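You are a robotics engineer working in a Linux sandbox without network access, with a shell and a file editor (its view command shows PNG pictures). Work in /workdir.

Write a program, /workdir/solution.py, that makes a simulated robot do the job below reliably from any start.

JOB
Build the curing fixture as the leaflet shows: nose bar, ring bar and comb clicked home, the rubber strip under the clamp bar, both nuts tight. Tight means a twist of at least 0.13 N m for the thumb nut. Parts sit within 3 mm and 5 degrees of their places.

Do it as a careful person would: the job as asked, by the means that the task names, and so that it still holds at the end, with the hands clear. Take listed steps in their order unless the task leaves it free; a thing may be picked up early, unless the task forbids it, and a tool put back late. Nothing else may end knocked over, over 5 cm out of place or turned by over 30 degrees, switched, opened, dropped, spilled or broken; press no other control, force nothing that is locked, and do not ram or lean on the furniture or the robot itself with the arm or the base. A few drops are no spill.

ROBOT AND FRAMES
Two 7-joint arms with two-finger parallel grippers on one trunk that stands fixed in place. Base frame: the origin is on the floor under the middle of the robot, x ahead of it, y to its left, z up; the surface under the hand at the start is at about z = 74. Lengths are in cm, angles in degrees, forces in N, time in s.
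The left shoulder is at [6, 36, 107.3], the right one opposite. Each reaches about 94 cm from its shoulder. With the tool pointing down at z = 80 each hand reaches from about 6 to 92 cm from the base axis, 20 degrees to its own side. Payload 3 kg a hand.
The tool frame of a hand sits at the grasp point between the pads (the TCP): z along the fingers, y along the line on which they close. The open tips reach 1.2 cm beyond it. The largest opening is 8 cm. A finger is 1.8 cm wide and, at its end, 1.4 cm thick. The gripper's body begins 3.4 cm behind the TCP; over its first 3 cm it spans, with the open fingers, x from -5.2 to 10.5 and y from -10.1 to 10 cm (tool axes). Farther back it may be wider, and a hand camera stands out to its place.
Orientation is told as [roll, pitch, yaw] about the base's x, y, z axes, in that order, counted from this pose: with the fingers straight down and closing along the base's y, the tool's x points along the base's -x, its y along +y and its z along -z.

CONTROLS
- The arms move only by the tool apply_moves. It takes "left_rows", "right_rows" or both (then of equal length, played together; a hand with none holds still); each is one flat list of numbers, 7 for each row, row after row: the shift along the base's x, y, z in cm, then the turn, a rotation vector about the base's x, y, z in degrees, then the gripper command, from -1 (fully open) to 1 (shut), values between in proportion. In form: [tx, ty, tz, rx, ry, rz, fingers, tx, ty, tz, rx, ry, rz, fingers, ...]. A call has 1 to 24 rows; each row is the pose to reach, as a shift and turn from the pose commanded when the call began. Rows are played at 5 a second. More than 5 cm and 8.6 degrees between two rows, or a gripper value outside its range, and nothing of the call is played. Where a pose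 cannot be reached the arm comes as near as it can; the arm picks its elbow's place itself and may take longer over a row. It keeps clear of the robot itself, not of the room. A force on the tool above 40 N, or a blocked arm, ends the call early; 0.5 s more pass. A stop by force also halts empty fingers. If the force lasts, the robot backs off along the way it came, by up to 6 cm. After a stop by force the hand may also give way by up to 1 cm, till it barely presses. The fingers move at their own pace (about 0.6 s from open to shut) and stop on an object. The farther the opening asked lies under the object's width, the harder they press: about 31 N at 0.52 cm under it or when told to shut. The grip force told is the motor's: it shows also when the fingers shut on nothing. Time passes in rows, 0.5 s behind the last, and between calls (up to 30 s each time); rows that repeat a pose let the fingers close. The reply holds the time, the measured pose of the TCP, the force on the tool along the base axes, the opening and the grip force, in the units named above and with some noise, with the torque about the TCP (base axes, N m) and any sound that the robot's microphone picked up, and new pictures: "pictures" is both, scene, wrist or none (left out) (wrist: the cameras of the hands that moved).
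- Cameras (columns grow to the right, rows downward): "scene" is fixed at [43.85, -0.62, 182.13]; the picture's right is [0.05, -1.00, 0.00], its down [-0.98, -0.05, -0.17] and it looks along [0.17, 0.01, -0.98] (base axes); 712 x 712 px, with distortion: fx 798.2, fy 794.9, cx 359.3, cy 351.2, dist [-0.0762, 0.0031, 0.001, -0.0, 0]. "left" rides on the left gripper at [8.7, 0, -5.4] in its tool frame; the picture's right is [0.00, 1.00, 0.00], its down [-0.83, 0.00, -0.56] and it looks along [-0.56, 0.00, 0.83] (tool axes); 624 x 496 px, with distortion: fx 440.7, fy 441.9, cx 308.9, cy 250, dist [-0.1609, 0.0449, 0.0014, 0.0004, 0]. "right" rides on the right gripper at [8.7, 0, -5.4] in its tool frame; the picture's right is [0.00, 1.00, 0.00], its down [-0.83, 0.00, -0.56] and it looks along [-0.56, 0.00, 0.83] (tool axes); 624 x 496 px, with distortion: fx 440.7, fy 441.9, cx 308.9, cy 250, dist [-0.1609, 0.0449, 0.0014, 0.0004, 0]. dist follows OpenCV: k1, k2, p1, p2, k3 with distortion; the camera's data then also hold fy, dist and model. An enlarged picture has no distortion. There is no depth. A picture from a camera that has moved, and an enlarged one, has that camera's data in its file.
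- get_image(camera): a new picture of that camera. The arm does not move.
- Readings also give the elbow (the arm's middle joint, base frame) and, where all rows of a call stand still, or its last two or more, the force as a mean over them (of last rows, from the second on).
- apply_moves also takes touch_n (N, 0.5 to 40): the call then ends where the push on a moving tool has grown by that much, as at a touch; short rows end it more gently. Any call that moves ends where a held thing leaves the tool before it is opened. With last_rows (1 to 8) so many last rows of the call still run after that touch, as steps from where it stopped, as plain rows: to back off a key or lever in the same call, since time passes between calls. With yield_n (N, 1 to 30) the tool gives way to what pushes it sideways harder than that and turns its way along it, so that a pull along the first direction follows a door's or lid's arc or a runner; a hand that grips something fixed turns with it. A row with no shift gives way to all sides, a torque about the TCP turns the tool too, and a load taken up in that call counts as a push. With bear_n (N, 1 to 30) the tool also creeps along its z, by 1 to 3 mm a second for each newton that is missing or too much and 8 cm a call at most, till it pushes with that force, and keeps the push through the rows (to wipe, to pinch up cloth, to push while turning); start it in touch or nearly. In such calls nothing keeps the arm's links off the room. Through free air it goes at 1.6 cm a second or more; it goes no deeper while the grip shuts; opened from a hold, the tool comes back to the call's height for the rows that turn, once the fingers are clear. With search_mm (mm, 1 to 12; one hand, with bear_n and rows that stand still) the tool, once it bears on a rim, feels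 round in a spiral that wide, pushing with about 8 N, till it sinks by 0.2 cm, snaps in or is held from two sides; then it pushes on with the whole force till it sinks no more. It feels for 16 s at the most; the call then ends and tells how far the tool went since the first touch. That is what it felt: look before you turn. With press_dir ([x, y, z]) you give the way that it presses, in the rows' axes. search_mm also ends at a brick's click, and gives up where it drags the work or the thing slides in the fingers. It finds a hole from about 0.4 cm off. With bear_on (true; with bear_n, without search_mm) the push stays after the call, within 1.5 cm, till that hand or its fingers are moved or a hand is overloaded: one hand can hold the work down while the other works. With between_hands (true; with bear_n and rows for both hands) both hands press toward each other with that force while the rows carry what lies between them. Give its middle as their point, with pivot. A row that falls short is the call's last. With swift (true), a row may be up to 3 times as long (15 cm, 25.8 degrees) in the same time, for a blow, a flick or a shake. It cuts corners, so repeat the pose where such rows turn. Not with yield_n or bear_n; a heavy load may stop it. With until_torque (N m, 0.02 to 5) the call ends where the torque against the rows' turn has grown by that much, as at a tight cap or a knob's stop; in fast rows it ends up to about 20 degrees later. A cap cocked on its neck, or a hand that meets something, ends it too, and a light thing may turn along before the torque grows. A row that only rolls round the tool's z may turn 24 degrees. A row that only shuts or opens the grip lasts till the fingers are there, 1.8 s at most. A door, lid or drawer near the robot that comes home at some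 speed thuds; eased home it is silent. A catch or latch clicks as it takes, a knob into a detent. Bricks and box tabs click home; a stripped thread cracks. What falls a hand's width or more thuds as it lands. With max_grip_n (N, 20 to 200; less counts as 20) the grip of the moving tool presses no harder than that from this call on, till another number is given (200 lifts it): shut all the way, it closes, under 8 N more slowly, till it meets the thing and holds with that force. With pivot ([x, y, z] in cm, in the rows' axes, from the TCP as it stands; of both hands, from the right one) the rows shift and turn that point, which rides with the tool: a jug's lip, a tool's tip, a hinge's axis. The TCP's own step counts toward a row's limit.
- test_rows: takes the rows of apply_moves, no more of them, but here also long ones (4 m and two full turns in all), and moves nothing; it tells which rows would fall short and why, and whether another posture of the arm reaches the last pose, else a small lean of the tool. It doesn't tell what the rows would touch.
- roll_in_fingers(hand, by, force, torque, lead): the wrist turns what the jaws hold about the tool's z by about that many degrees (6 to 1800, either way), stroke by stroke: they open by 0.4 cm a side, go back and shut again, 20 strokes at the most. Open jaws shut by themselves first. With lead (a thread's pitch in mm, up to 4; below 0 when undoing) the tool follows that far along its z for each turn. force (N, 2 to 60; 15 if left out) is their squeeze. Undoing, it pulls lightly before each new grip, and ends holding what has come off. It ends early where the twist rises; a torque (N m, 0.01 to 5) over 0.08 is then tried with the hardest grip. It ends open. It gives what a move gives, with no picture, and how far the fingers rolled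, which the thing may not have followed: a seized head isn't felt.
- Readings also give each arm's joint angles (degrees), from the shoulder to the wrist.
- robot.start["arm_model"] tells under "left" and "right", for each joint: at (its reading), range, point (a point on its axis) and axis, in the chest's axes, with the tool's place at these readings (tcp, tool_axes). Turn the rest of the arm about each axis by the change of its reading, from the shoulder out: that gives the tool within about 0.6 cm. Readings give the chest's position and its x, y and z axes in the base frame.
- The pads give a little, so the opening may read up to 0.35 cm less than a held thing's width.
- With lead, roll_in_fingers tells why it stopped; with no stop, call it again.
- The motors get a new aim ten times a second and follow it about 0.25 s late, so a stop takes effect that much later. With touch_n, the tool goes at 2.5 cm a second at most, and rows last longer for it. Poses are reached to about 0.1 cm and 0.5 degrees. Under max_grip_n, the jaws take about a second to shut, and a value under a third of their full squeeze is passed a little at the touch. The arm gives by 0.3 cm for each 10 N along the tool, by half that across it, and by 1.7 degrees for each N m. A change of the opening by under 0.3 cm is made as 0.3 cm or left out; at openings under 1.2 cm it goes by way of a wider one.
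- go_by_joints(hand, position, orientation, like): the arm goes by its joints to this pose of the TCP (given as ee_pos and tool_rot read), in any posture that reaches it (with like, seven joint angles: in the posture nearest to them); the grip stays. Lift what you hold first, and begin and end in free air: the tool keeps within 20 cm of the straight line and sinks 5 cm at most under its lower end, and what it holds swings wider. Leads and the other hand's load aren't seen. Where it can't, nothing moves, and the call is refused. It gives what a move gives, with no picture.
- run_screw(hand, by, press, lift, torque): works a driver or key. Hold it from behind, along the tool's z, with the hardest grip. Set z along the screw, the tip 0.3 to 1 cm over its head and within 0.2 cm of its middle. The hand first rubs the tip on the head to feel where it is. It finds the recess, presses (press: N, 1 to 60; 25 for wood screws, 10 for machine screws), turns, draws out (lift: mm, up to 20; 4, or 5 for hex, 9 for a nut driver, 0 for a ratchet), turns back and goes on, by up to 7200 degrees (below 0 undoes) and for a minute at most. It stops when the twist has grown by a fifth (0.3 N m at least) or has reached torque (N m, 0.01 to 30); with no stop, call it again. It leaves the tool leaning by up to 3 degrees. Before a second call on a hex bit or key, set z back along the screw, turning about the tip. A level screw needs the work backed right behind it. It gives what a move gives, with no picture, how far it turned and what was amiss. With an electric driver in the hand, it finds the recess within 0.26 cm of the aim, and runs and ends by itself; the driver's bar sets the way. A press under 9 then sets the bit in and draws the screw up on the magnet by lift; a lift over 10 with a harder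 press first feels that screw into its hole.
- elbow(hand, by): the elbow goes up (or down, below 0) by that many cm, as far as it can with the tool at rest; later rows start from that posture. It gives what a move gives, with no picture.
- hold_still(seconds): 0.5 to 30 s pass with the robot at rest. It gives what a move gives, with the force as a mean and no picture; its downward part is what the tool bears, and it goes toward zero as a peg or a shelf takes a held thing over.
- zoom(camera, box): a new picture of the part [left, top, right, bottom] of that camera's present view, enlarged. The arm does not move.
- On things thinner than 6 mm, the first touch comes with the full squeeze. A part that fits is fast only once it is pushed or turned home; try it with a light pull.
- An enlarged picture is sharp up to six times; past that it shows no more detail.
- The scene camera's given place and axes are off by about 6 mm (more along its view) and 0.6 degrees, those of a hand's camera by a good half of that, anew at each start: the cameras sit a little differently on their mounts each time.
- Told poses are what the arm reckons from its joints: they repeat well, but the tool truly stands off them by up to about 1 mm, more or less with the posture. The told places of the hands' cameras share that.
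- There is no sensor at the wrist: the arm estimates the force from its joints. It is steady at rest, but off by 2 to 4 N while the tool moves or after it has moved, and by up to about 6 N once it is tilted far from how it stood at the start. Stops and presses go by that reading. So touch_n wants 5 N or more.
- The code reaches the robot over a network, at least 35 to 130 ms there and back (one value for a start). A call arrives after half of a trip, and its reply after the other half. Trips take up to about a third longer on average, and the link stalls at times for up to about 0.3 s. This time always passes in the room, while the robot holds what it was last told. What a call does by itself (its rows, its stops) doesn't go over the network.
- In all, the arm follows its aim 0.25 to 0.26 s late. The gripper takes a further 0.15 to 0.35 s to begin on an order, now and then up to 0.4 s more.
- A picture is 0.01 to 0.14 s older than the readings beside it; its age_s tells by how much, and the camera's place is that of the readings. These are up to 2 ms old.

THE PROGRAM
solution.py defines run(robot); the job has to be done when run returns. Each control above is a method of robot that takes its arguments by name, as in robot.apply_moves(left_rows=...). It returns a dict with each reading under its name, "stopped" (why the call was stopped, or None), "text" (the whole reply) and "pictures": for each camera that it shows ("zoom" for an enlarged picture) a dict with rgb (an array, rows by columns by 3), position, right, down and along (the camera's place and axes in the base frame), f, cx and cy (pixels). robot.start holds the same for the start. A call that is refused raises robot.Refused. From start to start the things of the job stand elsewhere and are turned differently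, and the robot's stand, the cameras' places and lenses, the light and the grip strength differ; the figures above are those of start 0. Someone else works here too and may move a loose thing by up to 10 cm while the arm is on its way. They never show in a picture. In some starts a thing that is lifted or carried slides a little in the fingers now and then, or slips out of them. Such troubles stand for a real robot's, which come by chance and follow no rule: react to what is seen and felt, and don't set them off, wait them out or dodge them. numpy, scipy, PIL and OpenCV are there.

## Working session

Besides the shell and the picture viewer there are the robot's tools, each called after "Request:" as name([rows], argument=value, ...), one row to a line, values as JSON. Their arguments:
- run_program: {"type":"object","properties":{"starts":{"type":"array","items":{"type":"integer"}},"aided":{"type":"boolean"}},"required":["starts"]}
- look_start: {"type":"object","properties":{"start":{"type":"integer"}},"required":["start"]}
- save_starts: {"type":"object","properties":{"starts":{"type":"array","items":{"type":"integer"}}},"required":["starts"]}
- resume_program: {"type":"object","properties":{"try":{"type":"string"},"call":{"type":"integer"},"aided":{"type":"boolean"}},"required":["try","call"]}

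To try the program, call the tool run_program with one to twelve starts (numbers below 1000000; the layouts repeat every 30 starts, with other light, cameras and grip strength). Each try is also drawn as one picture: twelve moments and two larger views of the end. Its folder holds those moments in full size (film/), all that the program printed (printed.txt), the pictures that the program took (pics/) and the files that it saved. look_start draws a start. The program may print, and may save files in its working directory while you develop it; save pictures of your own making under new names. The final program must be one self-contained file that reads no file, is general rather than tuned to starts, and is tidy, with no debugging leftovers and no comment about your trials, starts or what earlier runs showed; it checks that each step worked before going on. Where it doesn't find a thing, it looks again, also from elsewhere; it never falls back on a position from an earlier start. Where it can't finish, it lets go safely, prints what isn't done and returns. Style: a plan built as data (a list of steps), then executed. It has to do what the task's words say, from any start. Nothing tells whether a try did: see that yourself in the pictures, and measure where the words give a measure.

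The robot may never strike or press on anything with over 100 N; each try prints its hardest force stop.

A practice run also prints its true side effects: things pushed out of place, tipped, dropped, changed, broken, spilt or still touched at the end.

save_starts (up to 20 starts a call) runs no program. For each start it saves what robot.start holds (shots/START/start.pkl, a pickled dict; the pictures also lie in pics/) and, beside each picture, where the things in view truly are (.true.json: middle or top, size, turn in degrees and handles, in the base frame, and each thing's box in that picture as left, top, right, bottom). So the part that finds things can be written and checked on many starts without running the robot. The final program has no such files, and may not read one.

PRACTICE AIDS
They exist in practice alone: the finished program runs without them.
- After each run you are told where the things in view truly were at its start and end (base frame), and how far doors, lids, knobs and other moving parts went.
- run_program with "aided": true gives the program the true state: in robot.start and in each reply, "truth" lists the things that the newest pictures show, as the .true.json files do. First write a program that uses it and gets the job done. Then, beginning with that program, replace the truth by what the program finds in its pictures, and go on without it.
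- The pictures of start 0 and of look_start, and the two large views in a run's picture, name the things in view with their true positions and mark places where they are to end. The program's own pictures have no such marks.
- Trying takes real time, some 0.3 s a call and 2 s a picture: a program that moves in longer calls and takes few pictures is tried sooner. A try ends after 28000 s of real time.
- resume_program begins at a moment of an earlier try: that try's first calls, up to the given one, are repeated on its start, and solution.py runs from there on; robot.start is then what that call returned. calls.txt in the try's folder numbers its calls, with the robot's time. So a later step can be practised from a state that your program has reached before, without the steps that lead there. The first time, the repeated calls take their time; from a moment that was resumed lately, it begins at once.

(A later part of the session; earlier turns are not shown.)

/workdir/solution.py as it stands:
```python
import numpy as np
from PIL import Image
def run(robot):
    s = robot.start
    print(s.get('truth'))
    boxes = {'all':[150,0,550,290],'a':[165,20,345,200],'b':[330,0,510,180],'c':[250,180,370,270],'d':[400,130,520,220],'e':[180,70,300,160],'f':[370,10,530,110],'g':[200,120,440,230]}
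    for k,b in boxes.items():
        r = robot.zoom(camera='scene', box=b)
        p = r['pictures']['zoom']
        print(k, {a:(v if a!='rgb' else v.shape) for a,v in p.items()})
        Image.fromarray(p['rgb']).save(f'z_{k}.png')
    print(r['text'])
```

View /workdir/w/a.png

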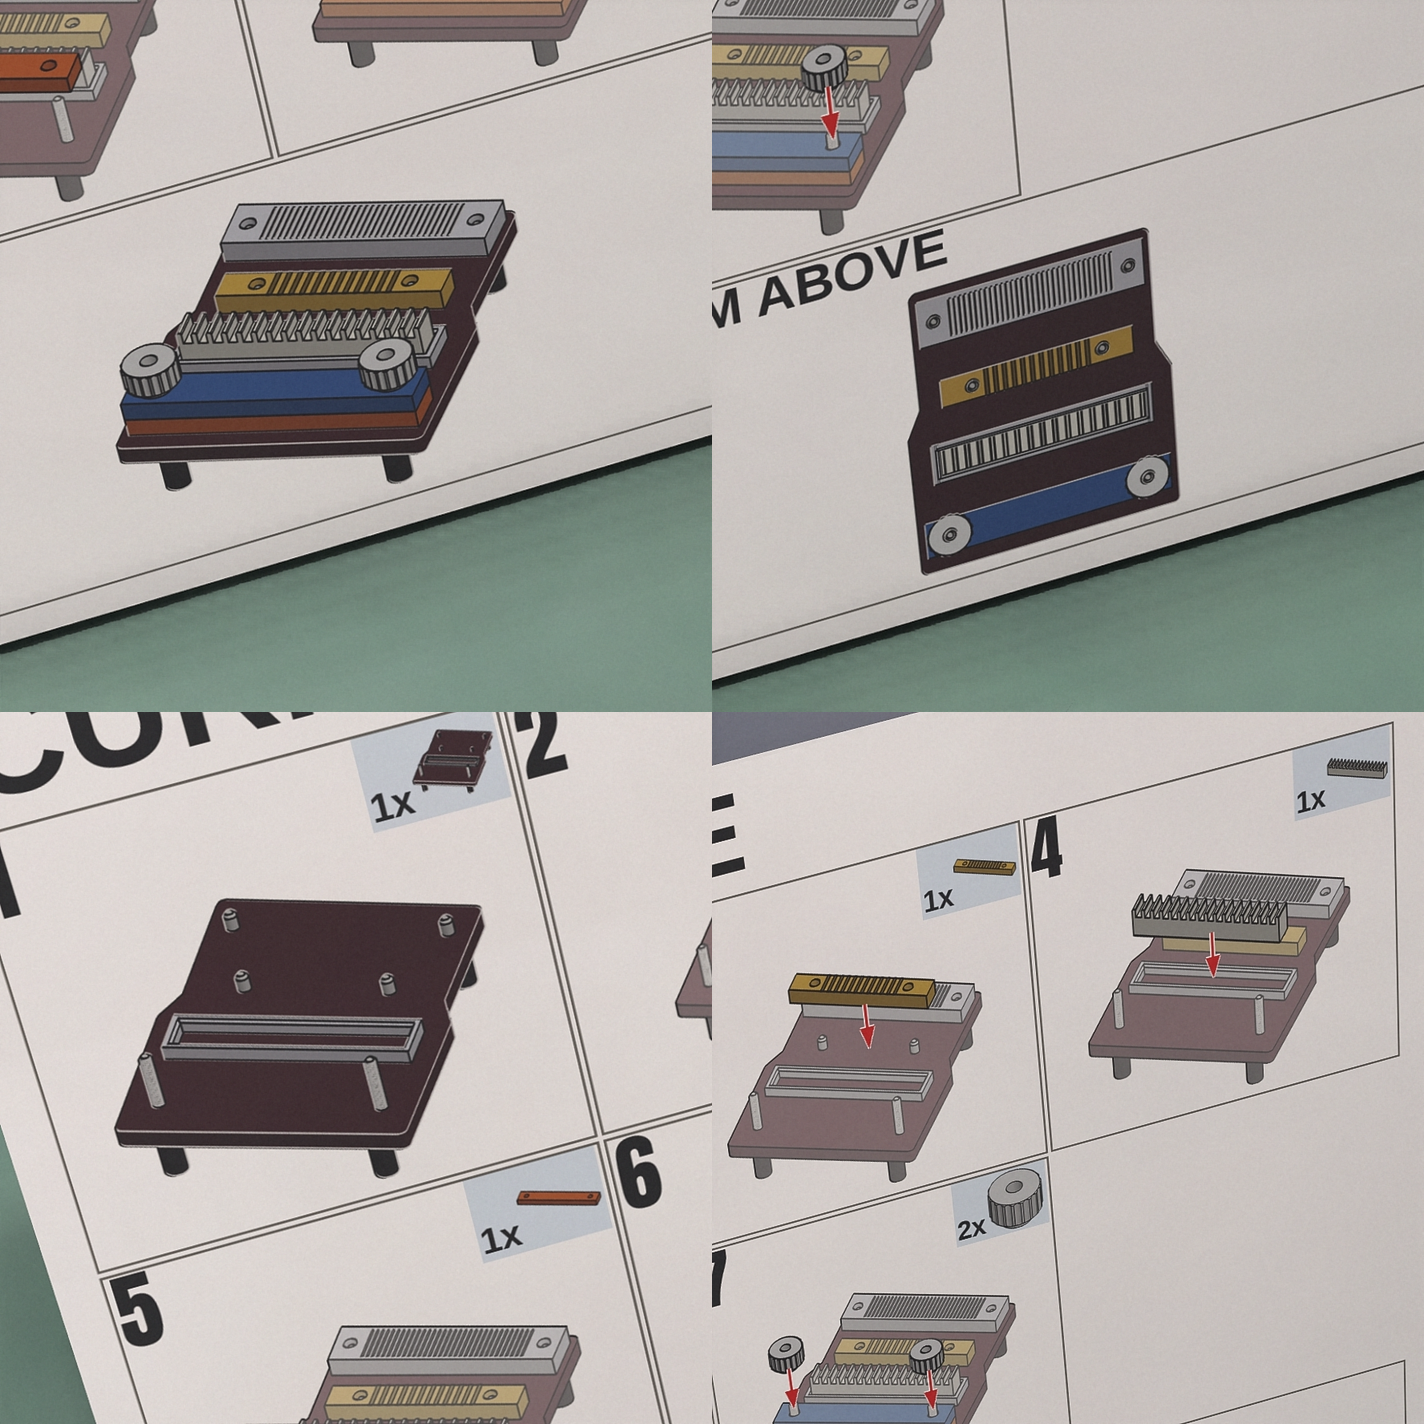

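View /workdir/w/b.png

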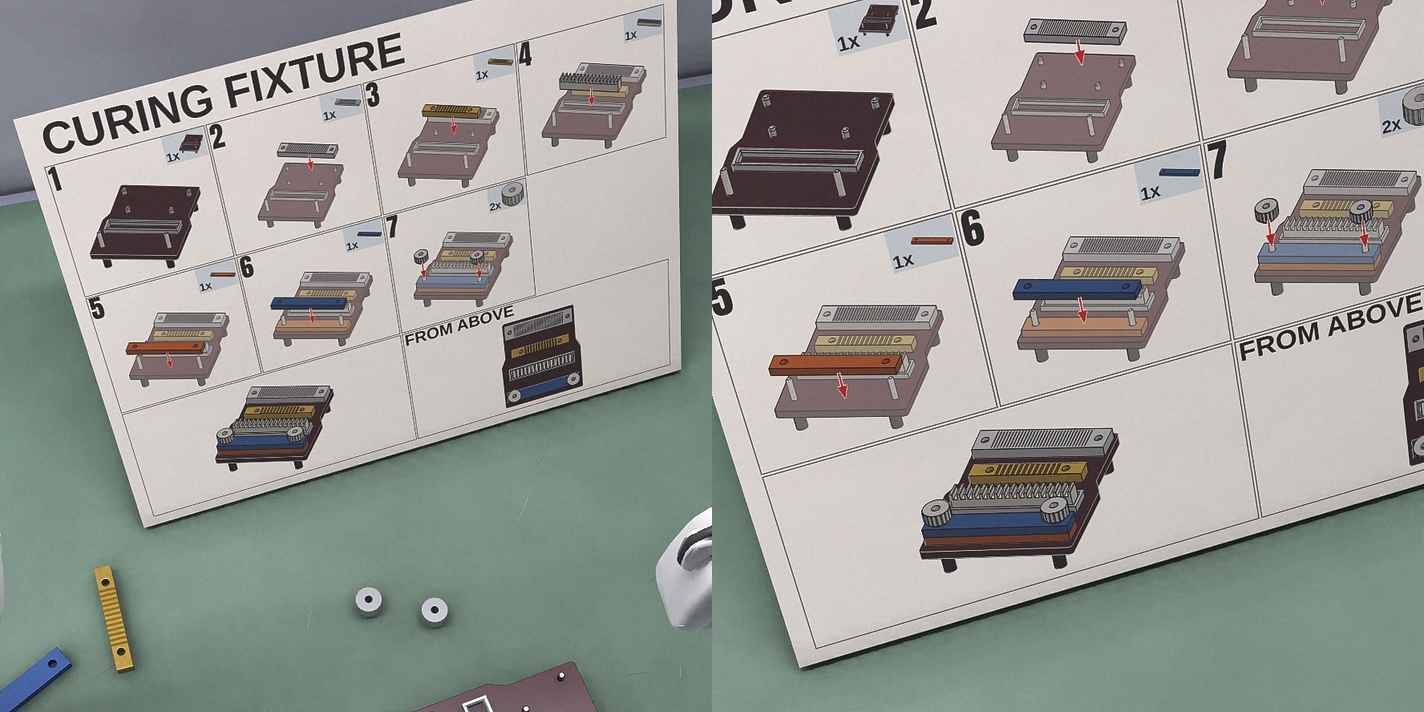

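```bash
cd /workdir; cat > w/lib0.py <<'EOF'
import numpy as np, pickle, cv2
from PIL import Image
from scipy.spatial.transform import Rotation as Rot
R0 = np.diag([-1.0, 1.0, -1.0])
def rz(a): return Rot.from_euler('z', a, degrees=True).as_matrix()
def ry(a): return Rot.from_euler('y', a, degrees=True).as_matrix()
def rx(a): return Rot.from_euler('x', a, degrees=True).as_matrix()
def down(yaw, pitch=0.0):
    return rz(yaw) @ ry(pitch) @ R0
class Bot:
    def __init__(s, robot):
        s.r = robot; s.last = robot.start; s.grip = {'left': -1.0, 'right': -1.0}; s.log = []
        s.truth = robot.start.get('truth')
    def pose(s, h):
        return np.array(s.last[h+'_ee_pos'], float), Rot.from_euler('xyz', s.last[h+'_tool_rot'], degrees=True).as_matrix() @ R0
    def call(s, name, **k):
        r = getattr(s.r, name)(**k)
        if 'left_ee_pos' in r: s.last = r
        if r.get('truth'): s.truth = r['truth']
        return r
    def go(s, h, p, R=None, grip=None, step=4.0, turn=8.0, hold=0, **k):
        p0, Ra = s.pose(h)
        if R is None: R = Ra
        if grip is not None: s.grip[h] = grip
        d = np.array(p, float) - p0; w = Rot.from_matrix(R @ Ra.T).as_rotvec(degrees=True)
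        n = max(1, int(np.ceil(max(np.linalg.norm(d)/step, np.linalg.norm(w)/turn))))
        i = 0
        while i < n:
            m = min(24-hold, n-i)
            rows = []
            for j in list(range(1, m+1)) + [m]*hold:
                rows += list(d*j/n) + list(w*j/n) + [s.grip[h]]
            r = s.call('apply_moves', **{h+'_rows': [float(v) for v in rows]}, **k)
            i += m
            if r['stopped']: print('stopped', r['stopped']); break
        return r
    def snap(s, cam, tag, box=None):
        r = s.call('zoom', camera=cam, box=[float(v) for v in box]) if box is not None else s.call('get_image', camera=cam)
        p = dict(r['pictures']['zoom' if box is not None else cam])
        p['poses'] = {h: s.pose(h) for h in ('left', 'right')}; p['cam'] = cam; p['tag'] = tag; p['truth'] = r.get('truth')
        p['width'] = {h: s.last[h+'_width'] for h in ('left','right')}
        s.log.append(p)
        return p
    def dump(s): pickle.dump(s.log, open('log.pkl', 'wb'))
def proj(p, X):
    X = np.atleast_2d(X) - p['position']
    x, y, z = X @ p['right'], X @ p['down'], X @ p['along']
    x, y = x/z, y/z
    if 'dist' in p:
        k1, k2, p1, p2, k3 = p['dist']; r2 = x*x+y*y; g = 1+k1*r2+k2*r2*r2
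        x, y = x*g+2*p1*x*y+p2*(r2+2*x*x), y*g+p1*(r2+2*y*y)+2*p2*x*y
    return np.c_[p['f']*x+p['cx'], p.get('fy', p['f'])*y+p['cy']]
EOF
cat w/lib0.py > solution.py; cat >> solution.py <<'EOF'
def run(robot):
    b = Bot(robot)
    T = {}
    for t in b.truth: T.setdefault(t['name'], t)
    def view(h, c, yaw, pitch, dist, tag, half):
        R = down(yaw, pitch)
        along = R @ np.array([-0.56, 0, 0.83]); along /= np.linalg.norm(along)
        p = np.array(c) - along*dist - R @ np.array([8.7, 0, -5.4])
        r = b.go(h, p, R, hold=1)
        print(tag, p.round(1), r[h+'_ee_pos'], r[h+'_tool_rot'], r[h+'_joint angles'])
        im = b.snap(h, tag)
        u = proj(im, c)[0]; w = half/dist*440
        b.snap(h, tag+'z', [max(0,u[0]-w), max(0,u[1]-w*.8), min(624,u[0]+w), min(496,u[1]+w*.8)])
        return r
    b.go('left', [55, 42, 105])
    c = T['fixture plate']['centre']
    r = view('right', c, 10, 30, 22, 'plate_top', 9)
    print(r['text'])
    view('right', c, 10, 0, 20, 'plate_a', 8)
    view('right', c, 100, 0, 20, 'plate_b', 8)
    view('right', c, 100, -25, 24, 'plate_c', 8)
    view('right', c, 10, -25, 24, 'plate_d', 8)
    view('right', c, -80, 0, 20, 'plate_e', 8)
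    for n, tag in (('slotted nose bar', 'nose'), ('cord comb', 'comb'), ('thumb nut', 'nut')):
        t = T[n]; y = (t['yaw']+90+90) % 180 - 90
        p0, _ = b.pose('right'); b.go('right', [p0[0], p0[1], 92])
        view('right', t['centre'], y, 30, 16, tag+'_top', 5.5 if tag != 'nut' else 2)
        view('right', t['centre'], y, -10, 18, tag+'_obl', 5.5 if tag != 'nut' else 2)
    b.go('right', [50, -30, 105], down(0))
    for n, tag in (('brass ring bar', 'ring'), ('rubber strip', 'rub'), ('clamp bar', 'clamp')):
        t = T[n]; y = (t['yaw']+90+90) % 180 - 90
        p0, _ = b.pose('left'); b.go('left', [p0[0], p0[1], 92])
        view('left', t['centre'], y, 30, 16, tag+'_top', 6)
        view('left', t['centre'], y, -10, 18, tag+'_obl', 6)
    b.dump()
EOF
```

```text
(no output)
```

Request:
run_program(starts=[1], aided=true)

```text
start 1: the program ran to its end; ended at 66 s after 62 calls; force stops 0; side effects: none; picture: runs/004_start1/film.png
truly, at the start (base frame, cm): fixture plate middle [50.5, -3.4, 76.6], turned -170.0 degrees; rubber strip middle [55.1, 11.7, 74.4], turned -110.0 degrees; clamp bar middle [62.2, 30.1, 74.4], turned -60.0 degrees; slotted nose bar middle [40.4, -17.4, 74.4], turned 145.0 degrees; brass ring bar middle [66.8, 21.8, 74.4], turned -177.0 degrees; cord comb middle [57.5, -23.4, 74.5], turned -135.0 degrees; thumb nut middle [64.2, 4.0, 74.7], turned -137.0 degrees; thumb nut middle [62.4, -0.4, 74.7], turned 53.0 degrees; blue connector middle [59.0, 43.0, 77.2], turned -90.0 degrees; beige connector middle [59.0, 46.2, 77.2], turned -90.0 degrees; blue connector middle [59.0, 49.4, 77.2], turned -90.0 degrees; teal connector middle [59.0, 52.6, 77.2], turned -90.0 degrees; connector rack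 middle [59.0, 51.0, 74.8], turned -90.0 degrees; beige connector middle [59.0, 55.8, 77.2], turned -90.0 degrees; holder knob middle [68.5, 55.0, 75.4], turned -90.0 degrees; leaflet middle [85.1, -1.2, 87.3], turned -84.0 degrees
truly, at the end (base frame, cm): fixture plate middle [50.5, -3.4, 76.6], turned -170.0 degrees; rubber strip middle [55.1, 11.7, 74.4], turned -110.0 degrees; clamp bar middle [62.2, 30.1, 74.4], turned -60.0 degrees; slotted nose bar middle [40.4, -17.4, 74.4], turned 145.0 degrees; brass ring bar middle [66.8, 21.8, 74.4], turned -177.0 degrees; cord comb middle [57.5, -23.4, 74.5], turned -135.0 degrees; thumb nut middle [64.2, 4.0, 74.7], turned -137.0 degrees; thumb nut middle [62.4, -0.4, 74.7], turned 53.0 degrees; blue connector middle [59.0, 43.0, 77.2], turned -90.0 degrees; beige connector middle [59.0, 46.2, 77.2], turned -90.0 degrees; blue connector middle [59.0, 49.4, 77.2], turned -90.0 degrees; connector rack middle [59.0, 51.0, 74.8], turned -90.0 degrees; holder knob middle [68.5, 55.0, 75.4], turned -90.0 degrees; leaflet middle [85.1, -1.2, 87.3], turned -84.0 degrees; polishing holder middle [62.0, 71.0, 77.2], turned -90.0 degrees
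width: 7.99
left_grasp_force: 0.1
left_joint angles: [-2.0, -7.6, -4.7, 130.6, -0.7, 57.0, -6.3]
left_elbow: [9.89, 36.81, 139.71]
right_ee_pos: [53.65, -2.83, 89.45]
right_tool_rot: [0.0, 29.8, 10.2]
right_force: [0.1, 2.0, 0.5]
right_wrist_torque: [-0.35, -0.21, 0.1]
right_width: 7.99
right_grasp_force: 0.1
right_joint angles: [22.8, 34.4, 10.3, 94.4, 5.2, 79.4, 20.3]
right_elbow: [28.09, -25.11, 128.8]
right joints allow a turn about the tool's z of: [110.0, -260.0]
chest position: [0.0, 0.02, 107.28]
chest axes: [[1.0, 0.0002, -0.0001], [-0.0002, 1.0, 0.0001], [0.0001, -0.0001, 1.0]]
plate_a [48.1 -3.8 87.8] [48.12, -3.77, 87.83] [0.1, 0.3, 9.7] [28.3, 14.9, 8.9, 131.3, -3.6, 34.3, 30.2]
plate_b [50.9 -5.8 87.8] [50.95, -5.92, 87.77] [0.0, 0.1, 99.9] [12.7, 17.2, 20.7, 129.1, -10.6, 35.3, -58.7]
plate_c [ 52.3 -13.6  87.7] [52.27, -13.64, 87.74] [0.1, -25.2, 99.9] [-15.7, 15.8, 37.2, 136.4, 31.8, 30.3, -107.4]
plate_d [40.3 -5.2 87.7] [40.32, -5.16, 87.79] [-0.1, -25.2, 10.2] [124.4, 25.7, -65.2, 151.5, 59.0, 3.3, -4.1]
plate_e [50.1 -1.  87.8] [50.05, -0.94, 87.76] [0.0, 0.3, -80.1] [105.2, 50.2, -71.2, 120.2, 59.8, 57.6, 80.9]
nose_top [ 42.5 -14.4  81.3] [42.54, -14.36, 81.31] [0.0, 30.0, 55.1] [89.8, 36.4, -53.6, 130.2, 21.7, 59.0, -37.0]
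nose_obl [ 38.7 -19.9  83.5] [38.62, -19.93, 83.54] [-0.1, -10.3, 55.3] [84.5, 3.5, -49.0, 163.4, 52.9, 7.6, -71.7]
comb_top [ 60.1 -26.   81.4] [60.03, -25.99, 81.37] [-0.5, 30.2, -45.4] [39.9, 42.2, -39.8, 107.6, 50.1, 72.8, 17.7]
comb_obl [ 55.4 -21.3  83.6] [55.46, -21.34, 83.6] [0.3, -9.8, -45.1] [78.5, 33.8, -55.0, 134.7, 41.7, 27.3, 36.6]
nut_top [66.7  1.3 81.6] [66.72, 1.26, 81.61] [-0.3, 30.1, -47.0] [45.5, 59.5, -31.6, 71.5, 57.6, 77.0, 46.3]
nut_obl [62.2  6.2 83.8] [62.17, 6.2, 83.84] [-0.1, -10.0, -46.6] [77.6, 58.0, -49.8, 88.3, 39.0, 53.4, 66.1]
ring_top [67.  18.1 81.3] [66.98, 18.08, 81.27] [0.0, 29.9, -86.8] [18.3, 43.1, 5.3, 93.9, -34.6, 62.4, -42.5]
ring_obl [66.6 24.8 83.5] [66.6, 24.81, 83.57] [0.4, -9.7, -87.2] [-15.1, 33.2, 24.5, 114.3, -6.6, 33.2, -76.1]
rub_top [58.6 10.4 81.3] [58.55, 10.33, 81.34] [0.4, 30.2, -19.7] [15.0, 44.7, 12.5, 90.0, -6.0, 76.4, 9.5]
rub_obl [52.3 12.7 83.5] [52.27, 12.82, 83.55] [-0.1, -10.0, -20.3] [15.8, 18.0, 8.9, 139.9, -15.1, 12.7, 18.1]
clamp_top [65.4 32.  81.3] [65.47, 31.96, 81.28] [0.1, 30.0, 30.0] [-3.2, 43.4, 3.5, 91.7, 12.5, 71.9, 23.0]
clamp_obl [59.6 28.6 83.5] [59.64, 28.57, 83.58] [0.1, -10.0, 30.1] [18.6, 20.7, -10.1, 134.0, -9.4, 18.1, 48.2]
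```

```bash
cd /workdir; cat > w/mont.py <<'EOF'
import sys, pickle, numpy as np, cv2
from PIL import Image
def mont(ims, out, cols=3, labels=None, size=None):
    if size: ims=[cv2.resize(i,(size,int(i.shape[0]*size/i.shape[1])),interpolation=cv2.INTER_AREA) for i in ims]
    w=max(i.shape[1] for i in ims); h=max(i.shape[0] for i in ims); rows=(len(ims)+cols-1)//cols
    W=np.zeros((rows*h,cols*w,3),np.uint8)
    for k,i in enumerate(ims):
        i=np.ascontiguousarray(i).copy()
        if i.ndim==2: i=np.dstack([i]*3)
        if labels: cv2.putText(i,str(labels[k]),(4,16),0,0.55,(255,255,0),2)
        W[k//cols*h:k//cols*h+i.shape[0],k%cols*w:k%cols*w+i.shape[1]]=i
    Image.fromarray(W).save(out)
EOF
python3 -c "
import sys; sys.path.insert(0,'w')
from mont import *
L=pickle.load(open('runs/004_start1/log.pkl','rb'))
for p in L: print(p['tag'],p['rgb'].shape,p['f'])
z=[p for p in L if p['tag'].endswith('z')]
mont([p['rgb'] for p in z[:6]],'w/a.png',3,[p['tag'] for p in z[:6]])
mont([p['rgb'] for p in z[6:]],'w/b.png',4,[p['tag'] for p in z[6:]],size=500)
"
```

```text
plate_top (496, 624, 3) 440.7
plate_topz (497, 624, 3) 728.3
plate_a (496, 624, 3) 440.7
plate_az (497, 624, 3) 746.4
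plate_b (496, 624, 3) 440.7
plate_bz (497, 624, 3) 746.4
plate_c (496, 624, 3) 440.7
plate_cz (497, 624, 3) 907.3
plate_d (496, 624, 3) 440.7
plate_dz (497, 624, 3) 907.7
plate_e (496, 624, 3) 440.7
plate_ez (497, 624, 3) 746.4
nose_top (496, 624, 3) 440.7
nose_topz (497, 624, 3) 878.6
nose_obl (496, 624, 3) 440.7
nose_oblz (497, 624, 3) 994.7
comb_top (496, 624, 3) 440.7
comb_topz (497, 624, 3) 878.3
comb_obl (496, 624, 3) 440.7
comb_oblz (497, 624, 3) 995.1
nut_top (496, 624, 3) 440.7
nut_topz (497, 624, 3) 2481.9
nut_obl (496, 624, 3) 440.7
nut_oblz (497, 624, 3) 2795.8
ring_top (496, 624, 3) 440.7
ring_topz (497, 624, 3) 800.5
ring_obl (496, 624, 3) 440.7
ring_oblz (497, 624, 3) 907.7
rub_top (496, 624, 3) 440.7
rub_topz (497, 624, 3) 800.1
rub_obl (496, 624, 3) 440.7
rub_oblz (497, 624, 3) 907.3
clamp_top (496, 624, 3) 440.7
clamp_topz (497, 624, 3) 800.1
clamp_obl (496, 624, 3) 440.7
clamp_oblz (497, 624, 3) 907.3
```

View /workdir/w/a.png

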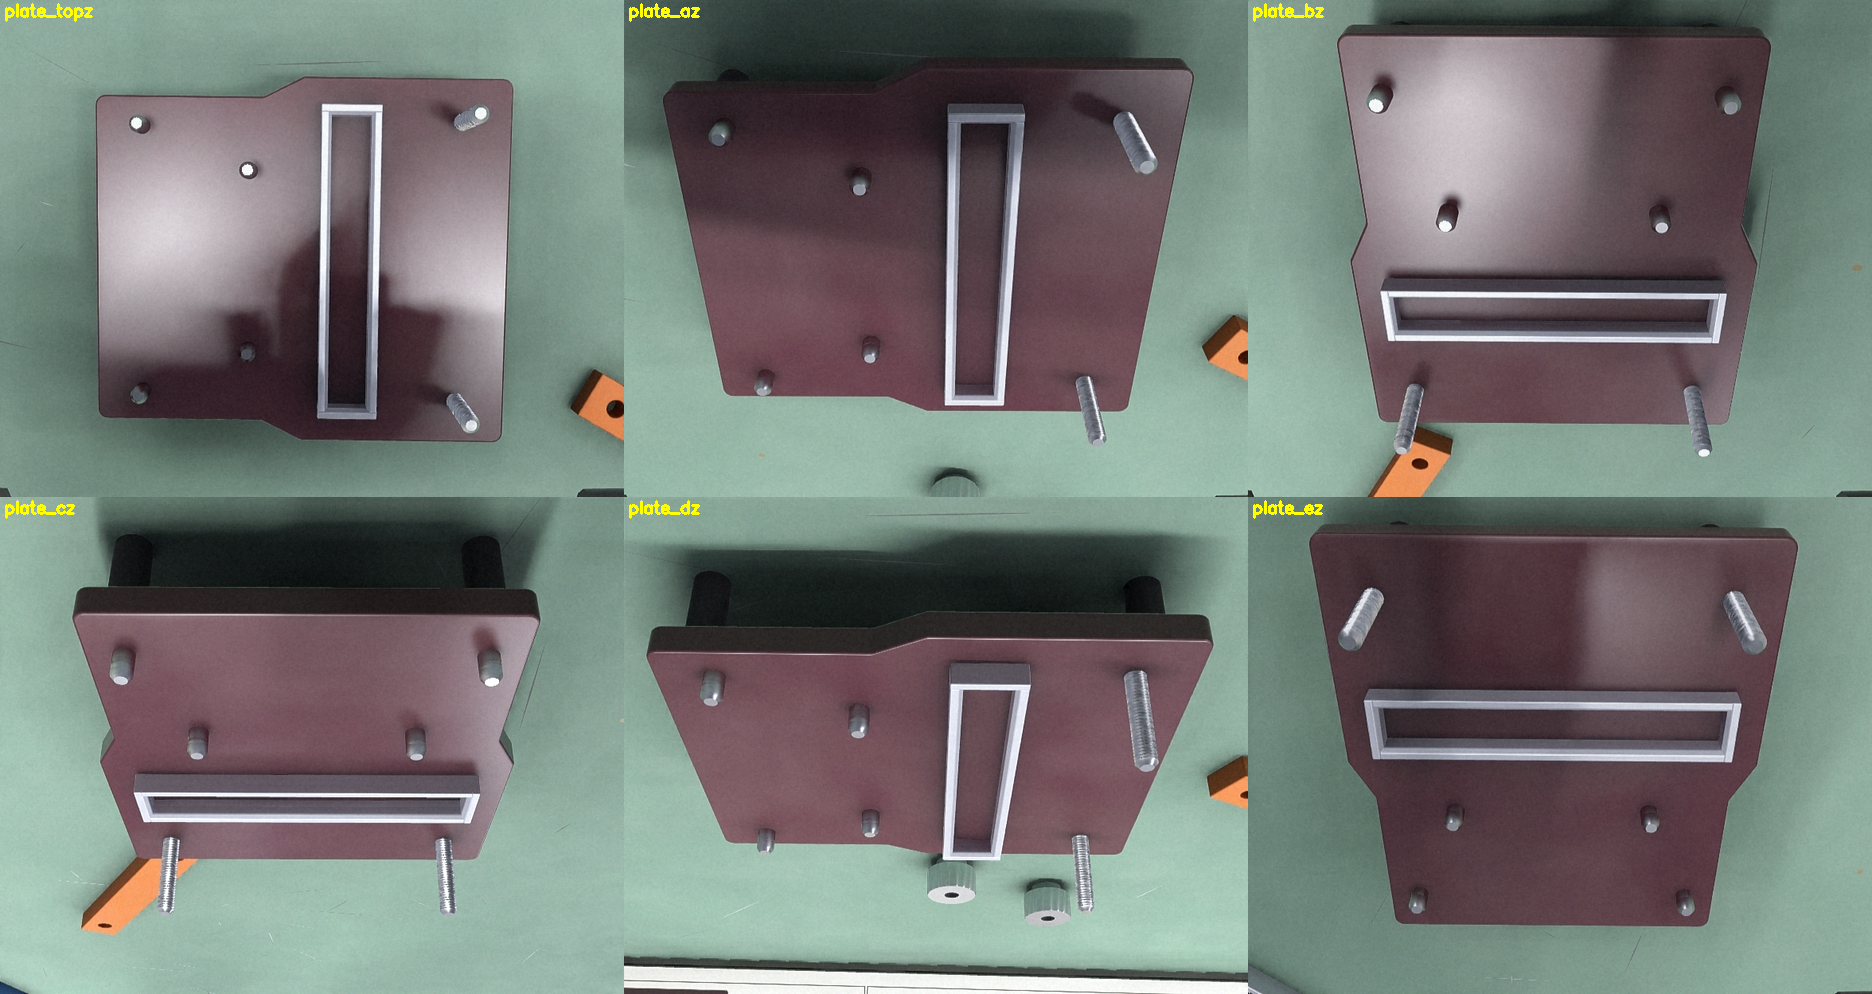

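View /workdir/w/b.png

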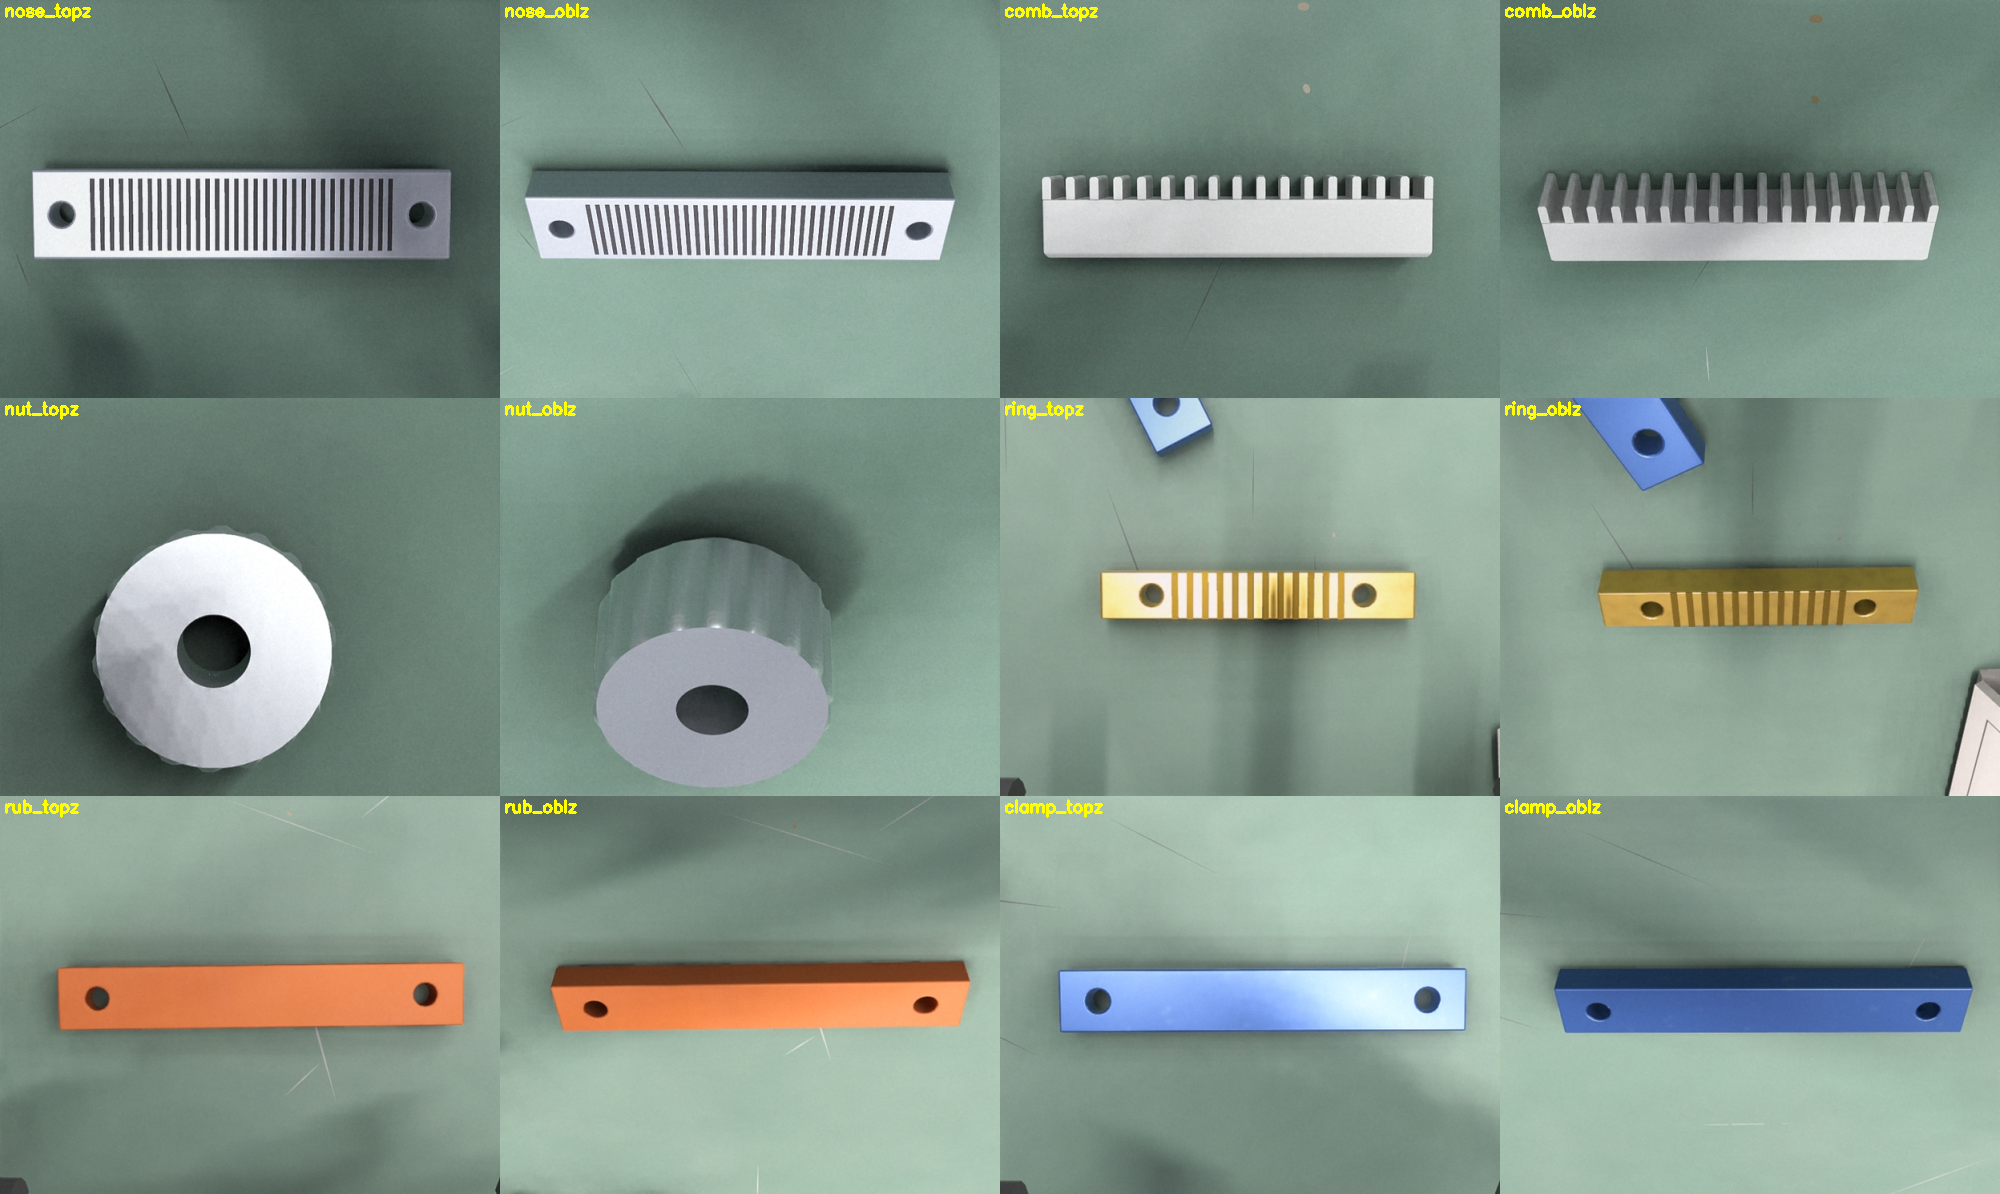

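```bash
cd /workdir; python3 -c "
import json,collections
S=collections.defaultdict(collections.Counter)
for s in range(30):
    for c in ['scene','left','right']:
        for t in json.load(open(f'shots/{s}/pics/000_{c}.true.json'))['things']:
            S[t['name']][(tuple(t['size']),tuple(t['foot_top_z']),t['tilt'])]+=1
            if t['name']=='leaflet' and c=='scene': print(s,t)
for k,v in S.items(): print(k,dict(v))
"
python3 -c "
import pickle
for s in range(30):
    d=pickle.load(open(f'shots/{s}/start.pkl','rb'))
    p=d['pictures']; print(s,[(p[c]['rgb'].shape[:2],p[c]['f'],p[c]['dist'][0]) for c in p])
" | head -8
python3 -c "
import sys; sys.path.insert(0,'w')
from mont import *
mont([np.array(Image.open(f'shots/{s}/pics/000_scene.png')) for s in range(6,30)],'w/a.png',6,list(range(6,30)),size=356)
"
```

```text
1 {'name': 'leaflet', 'centre': [85.1, -1.2, 87.3], 'size': [42.0, 19.3, 26.5], 'yaw': -84.0, 'tilt': 0, 'foot_top_z': [74.0, 100.5], 'box': [154, -14, 536, 279]}
2 {'name': 'leaflet', 'centre': [82.9, 10.8, 87.3], 'size': [42.0, 19.3, 26.5], 'yaw': -89.0, 'tilt': 0, 'foot_top_z': [74.0, 100.5], 'box': [-9, 215, 278, 509]}
3 {'name': 'leaflet', 'centre': [89.1, -9.5, 87.3], 'size': [42.0, 19.3, 26.5], 'yaw': -101.0, 'tilt': 0, 'foot_top_z': [74.0, 100.5], 'box': [-13, 219, 244, 489]}
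6 {'name': 'leaflet', 'centre': [86.9, -0.9, 87.3], 'size': [42.0, 19.3, 26.5], 'yaw': -86.0, 'tilt': 0, 'foot_top_z': [74.0, 100.5], 'box': [10, 164, 353, 438]}
7 {'name': 'leaflet', 'centre': [85.4, 1.2, 87.3], 'size': [42.0, 19.3, 26.5], 'yaw': -95.0, 'tilt': 0, 'foot_top_z': [74.0, 100.5], 'box': [101, -18, 456, 225]}
12 {'name': 'leaflet', 'centre': [96.1, -16.8, 87.3], 'size': [42.0, 19.3, 26.5], 'yaw': -102.0, 'tilt': 0, 'foot_top_z': [74.0, 100.5], 'box': [457, 203, 730, 473]}
17 {'name': 'leaflet', 'centre': [84.3, 9.9, 87.3], 'size': [42.0, 19.3, 26.5], 'yaw': -100.0, 'tilt': 0, 'foot_top_z': [74.0, 100.5], 'box': [311, -17, 671, 303]}
18 {'name': 'leaflet', 'centre': [84.2, -1.6, 87.3], 'size': [42.0, 19.3, 26.5], 'yaw': -101.0, 'tilt': 0, 'foot_top_z': [74.0, 100.5], 'box': [-14, 174, 243, 468]}
20 {'name': 'leaflet', 'centre': [95.8, 6.3, 87.3], 'size': [42.0, 19.3, 26.5], 'yaw': -91.0, 'tilt': 0, 'foot_top_z': [74.0, 100.5], 'box': [312, -2, 635, 268]}
23 {'name': 'leaflet', 'centre': [84.0, -0.9, 87.3], 'size': [42.0, 19.3, 26.5], 'yaw': -88.0, 'tilt': 0, 'foot_top_z': [74.0, 100.5], 'box': [121, 113, 445, 428]}
27 {'name': 'leaflet', 'centre': [86.9, -8.7, 87.3], 'size': [42.0, 19.3, 26.5], 'yaw': -91.0, 'tilt': 0, 'foot_top_z': [74.0, 100.5], 'box': [258, 5, 583, 216]}
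28 {'name': 'leaflet', 'centre': [89.4, -13.3, 87.3], 'size': [42.0, 19.3, 26.5], 'yaw': -90.0, 'tilt': 0, 'foot_top_z': [74.0, 100.5], 'box': [394, 213, 729, 470]}
29 {'name': 'leaflet', 'centre': [85.0, -16.1, 87.3], 'size': [42.0, 19.3, 26.5], 'yaw': -92.0, 'tilt': 0, 'foot_top_z': [74.0, 100.5], 'box': [-4, 140, 261, 442]}
fixture plate {((11.0, 12.4, 5.2), (74.0, 79.1), 0): 90}
rubber strip {((10.4, 1.6, 0.8), (74.0, 74.8), 0): 90}
clamp bar {((10.4, 1.6, 0.8), (74.0, 74.8), 0): 90}
slotted nose bar {((9.3, 2.0, 0.9), (74.0, 74.9), 0): 90}
brass ring bar {((8.0, 1.2, 0.9), (74.0, 74.9), 0): 90}
cord comb {((8.6, 1.1, 1.8), (74.0, 75.1), 90): 90}
thumb nut {((1.9, 1.9, 1.4), (74.0, 75.4), 0): 180}
blue connector {((0.9, 0.7, 4.9), (74.8, 79.7), 0): 168}
beige connector {((0.9, 0.7, 4.9), (74.8, 79.7), 0): 147}
teal connector {((0.9, 0.7, 4.9), (74.8, 79.7), 0): 111}
connector rack {((19.6, 5.0, 1.6), (74.0, 75.6), 0): 75}
holder knob {((3.2, 3.2, 2.8), (74.0, 76.8), 0): 33}
leaflet {((42.0, 19.3, 26.5), (74.0, 100.5), 0): 39}
0 [((712, 712), 798.2, np.float64(-0.0762)), ((496, 624), 440.7, np.float64(-0.1609)), ((496, 624), 440.7, np.float64(-0.1609))]
1 [((712, 712), 828.5, np.float64(-0.0762)), ((496, 624), 440.7, np.float64(-0.1609)), ((496, 624), 440.7, np.float64(-0.1609))]
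2 [((712, 712), 818.6, np.float64(-0.0762)), ((496, 624), 440.7, np.float64(-0.1609)), ((496, 624), 440.7, np.float64(-0.1609))]
3 [((712, 712), 698.2, np.float64(-0.0762)), ((496, 624), 440.7, np.float64(-0.1609)), ((496, 624), 440.7, np.float64(-0.1609))]
4 [((712, 712), 740.2, np.float64(-0.0762)), ((496, 624), 440.7, np.float64(-0.1609)), ((496, 624), 440.7, np.float64(-0.1609))]
5 [((712, 712), 633.2, np.float64(-0.0762)), ((496, 624), 440.7, np.float64(-0.1609)), ((496, 624), 440.7, np.float64(-0.1609))]
6 [((712, 712), 855.7, np.float64(-0.0762)), ((496, 624), 440.7, np.float64(-0.1609)), ((496, 624), 440.7, np.float64(-0.1609))]
7 [((712, 712), 758.7, np.float64(-0.0762)), ((496, 624), 440.7, np.float64(-0.1609)), ((496, 624), 440.7, np.float64(-0.1609))]
```

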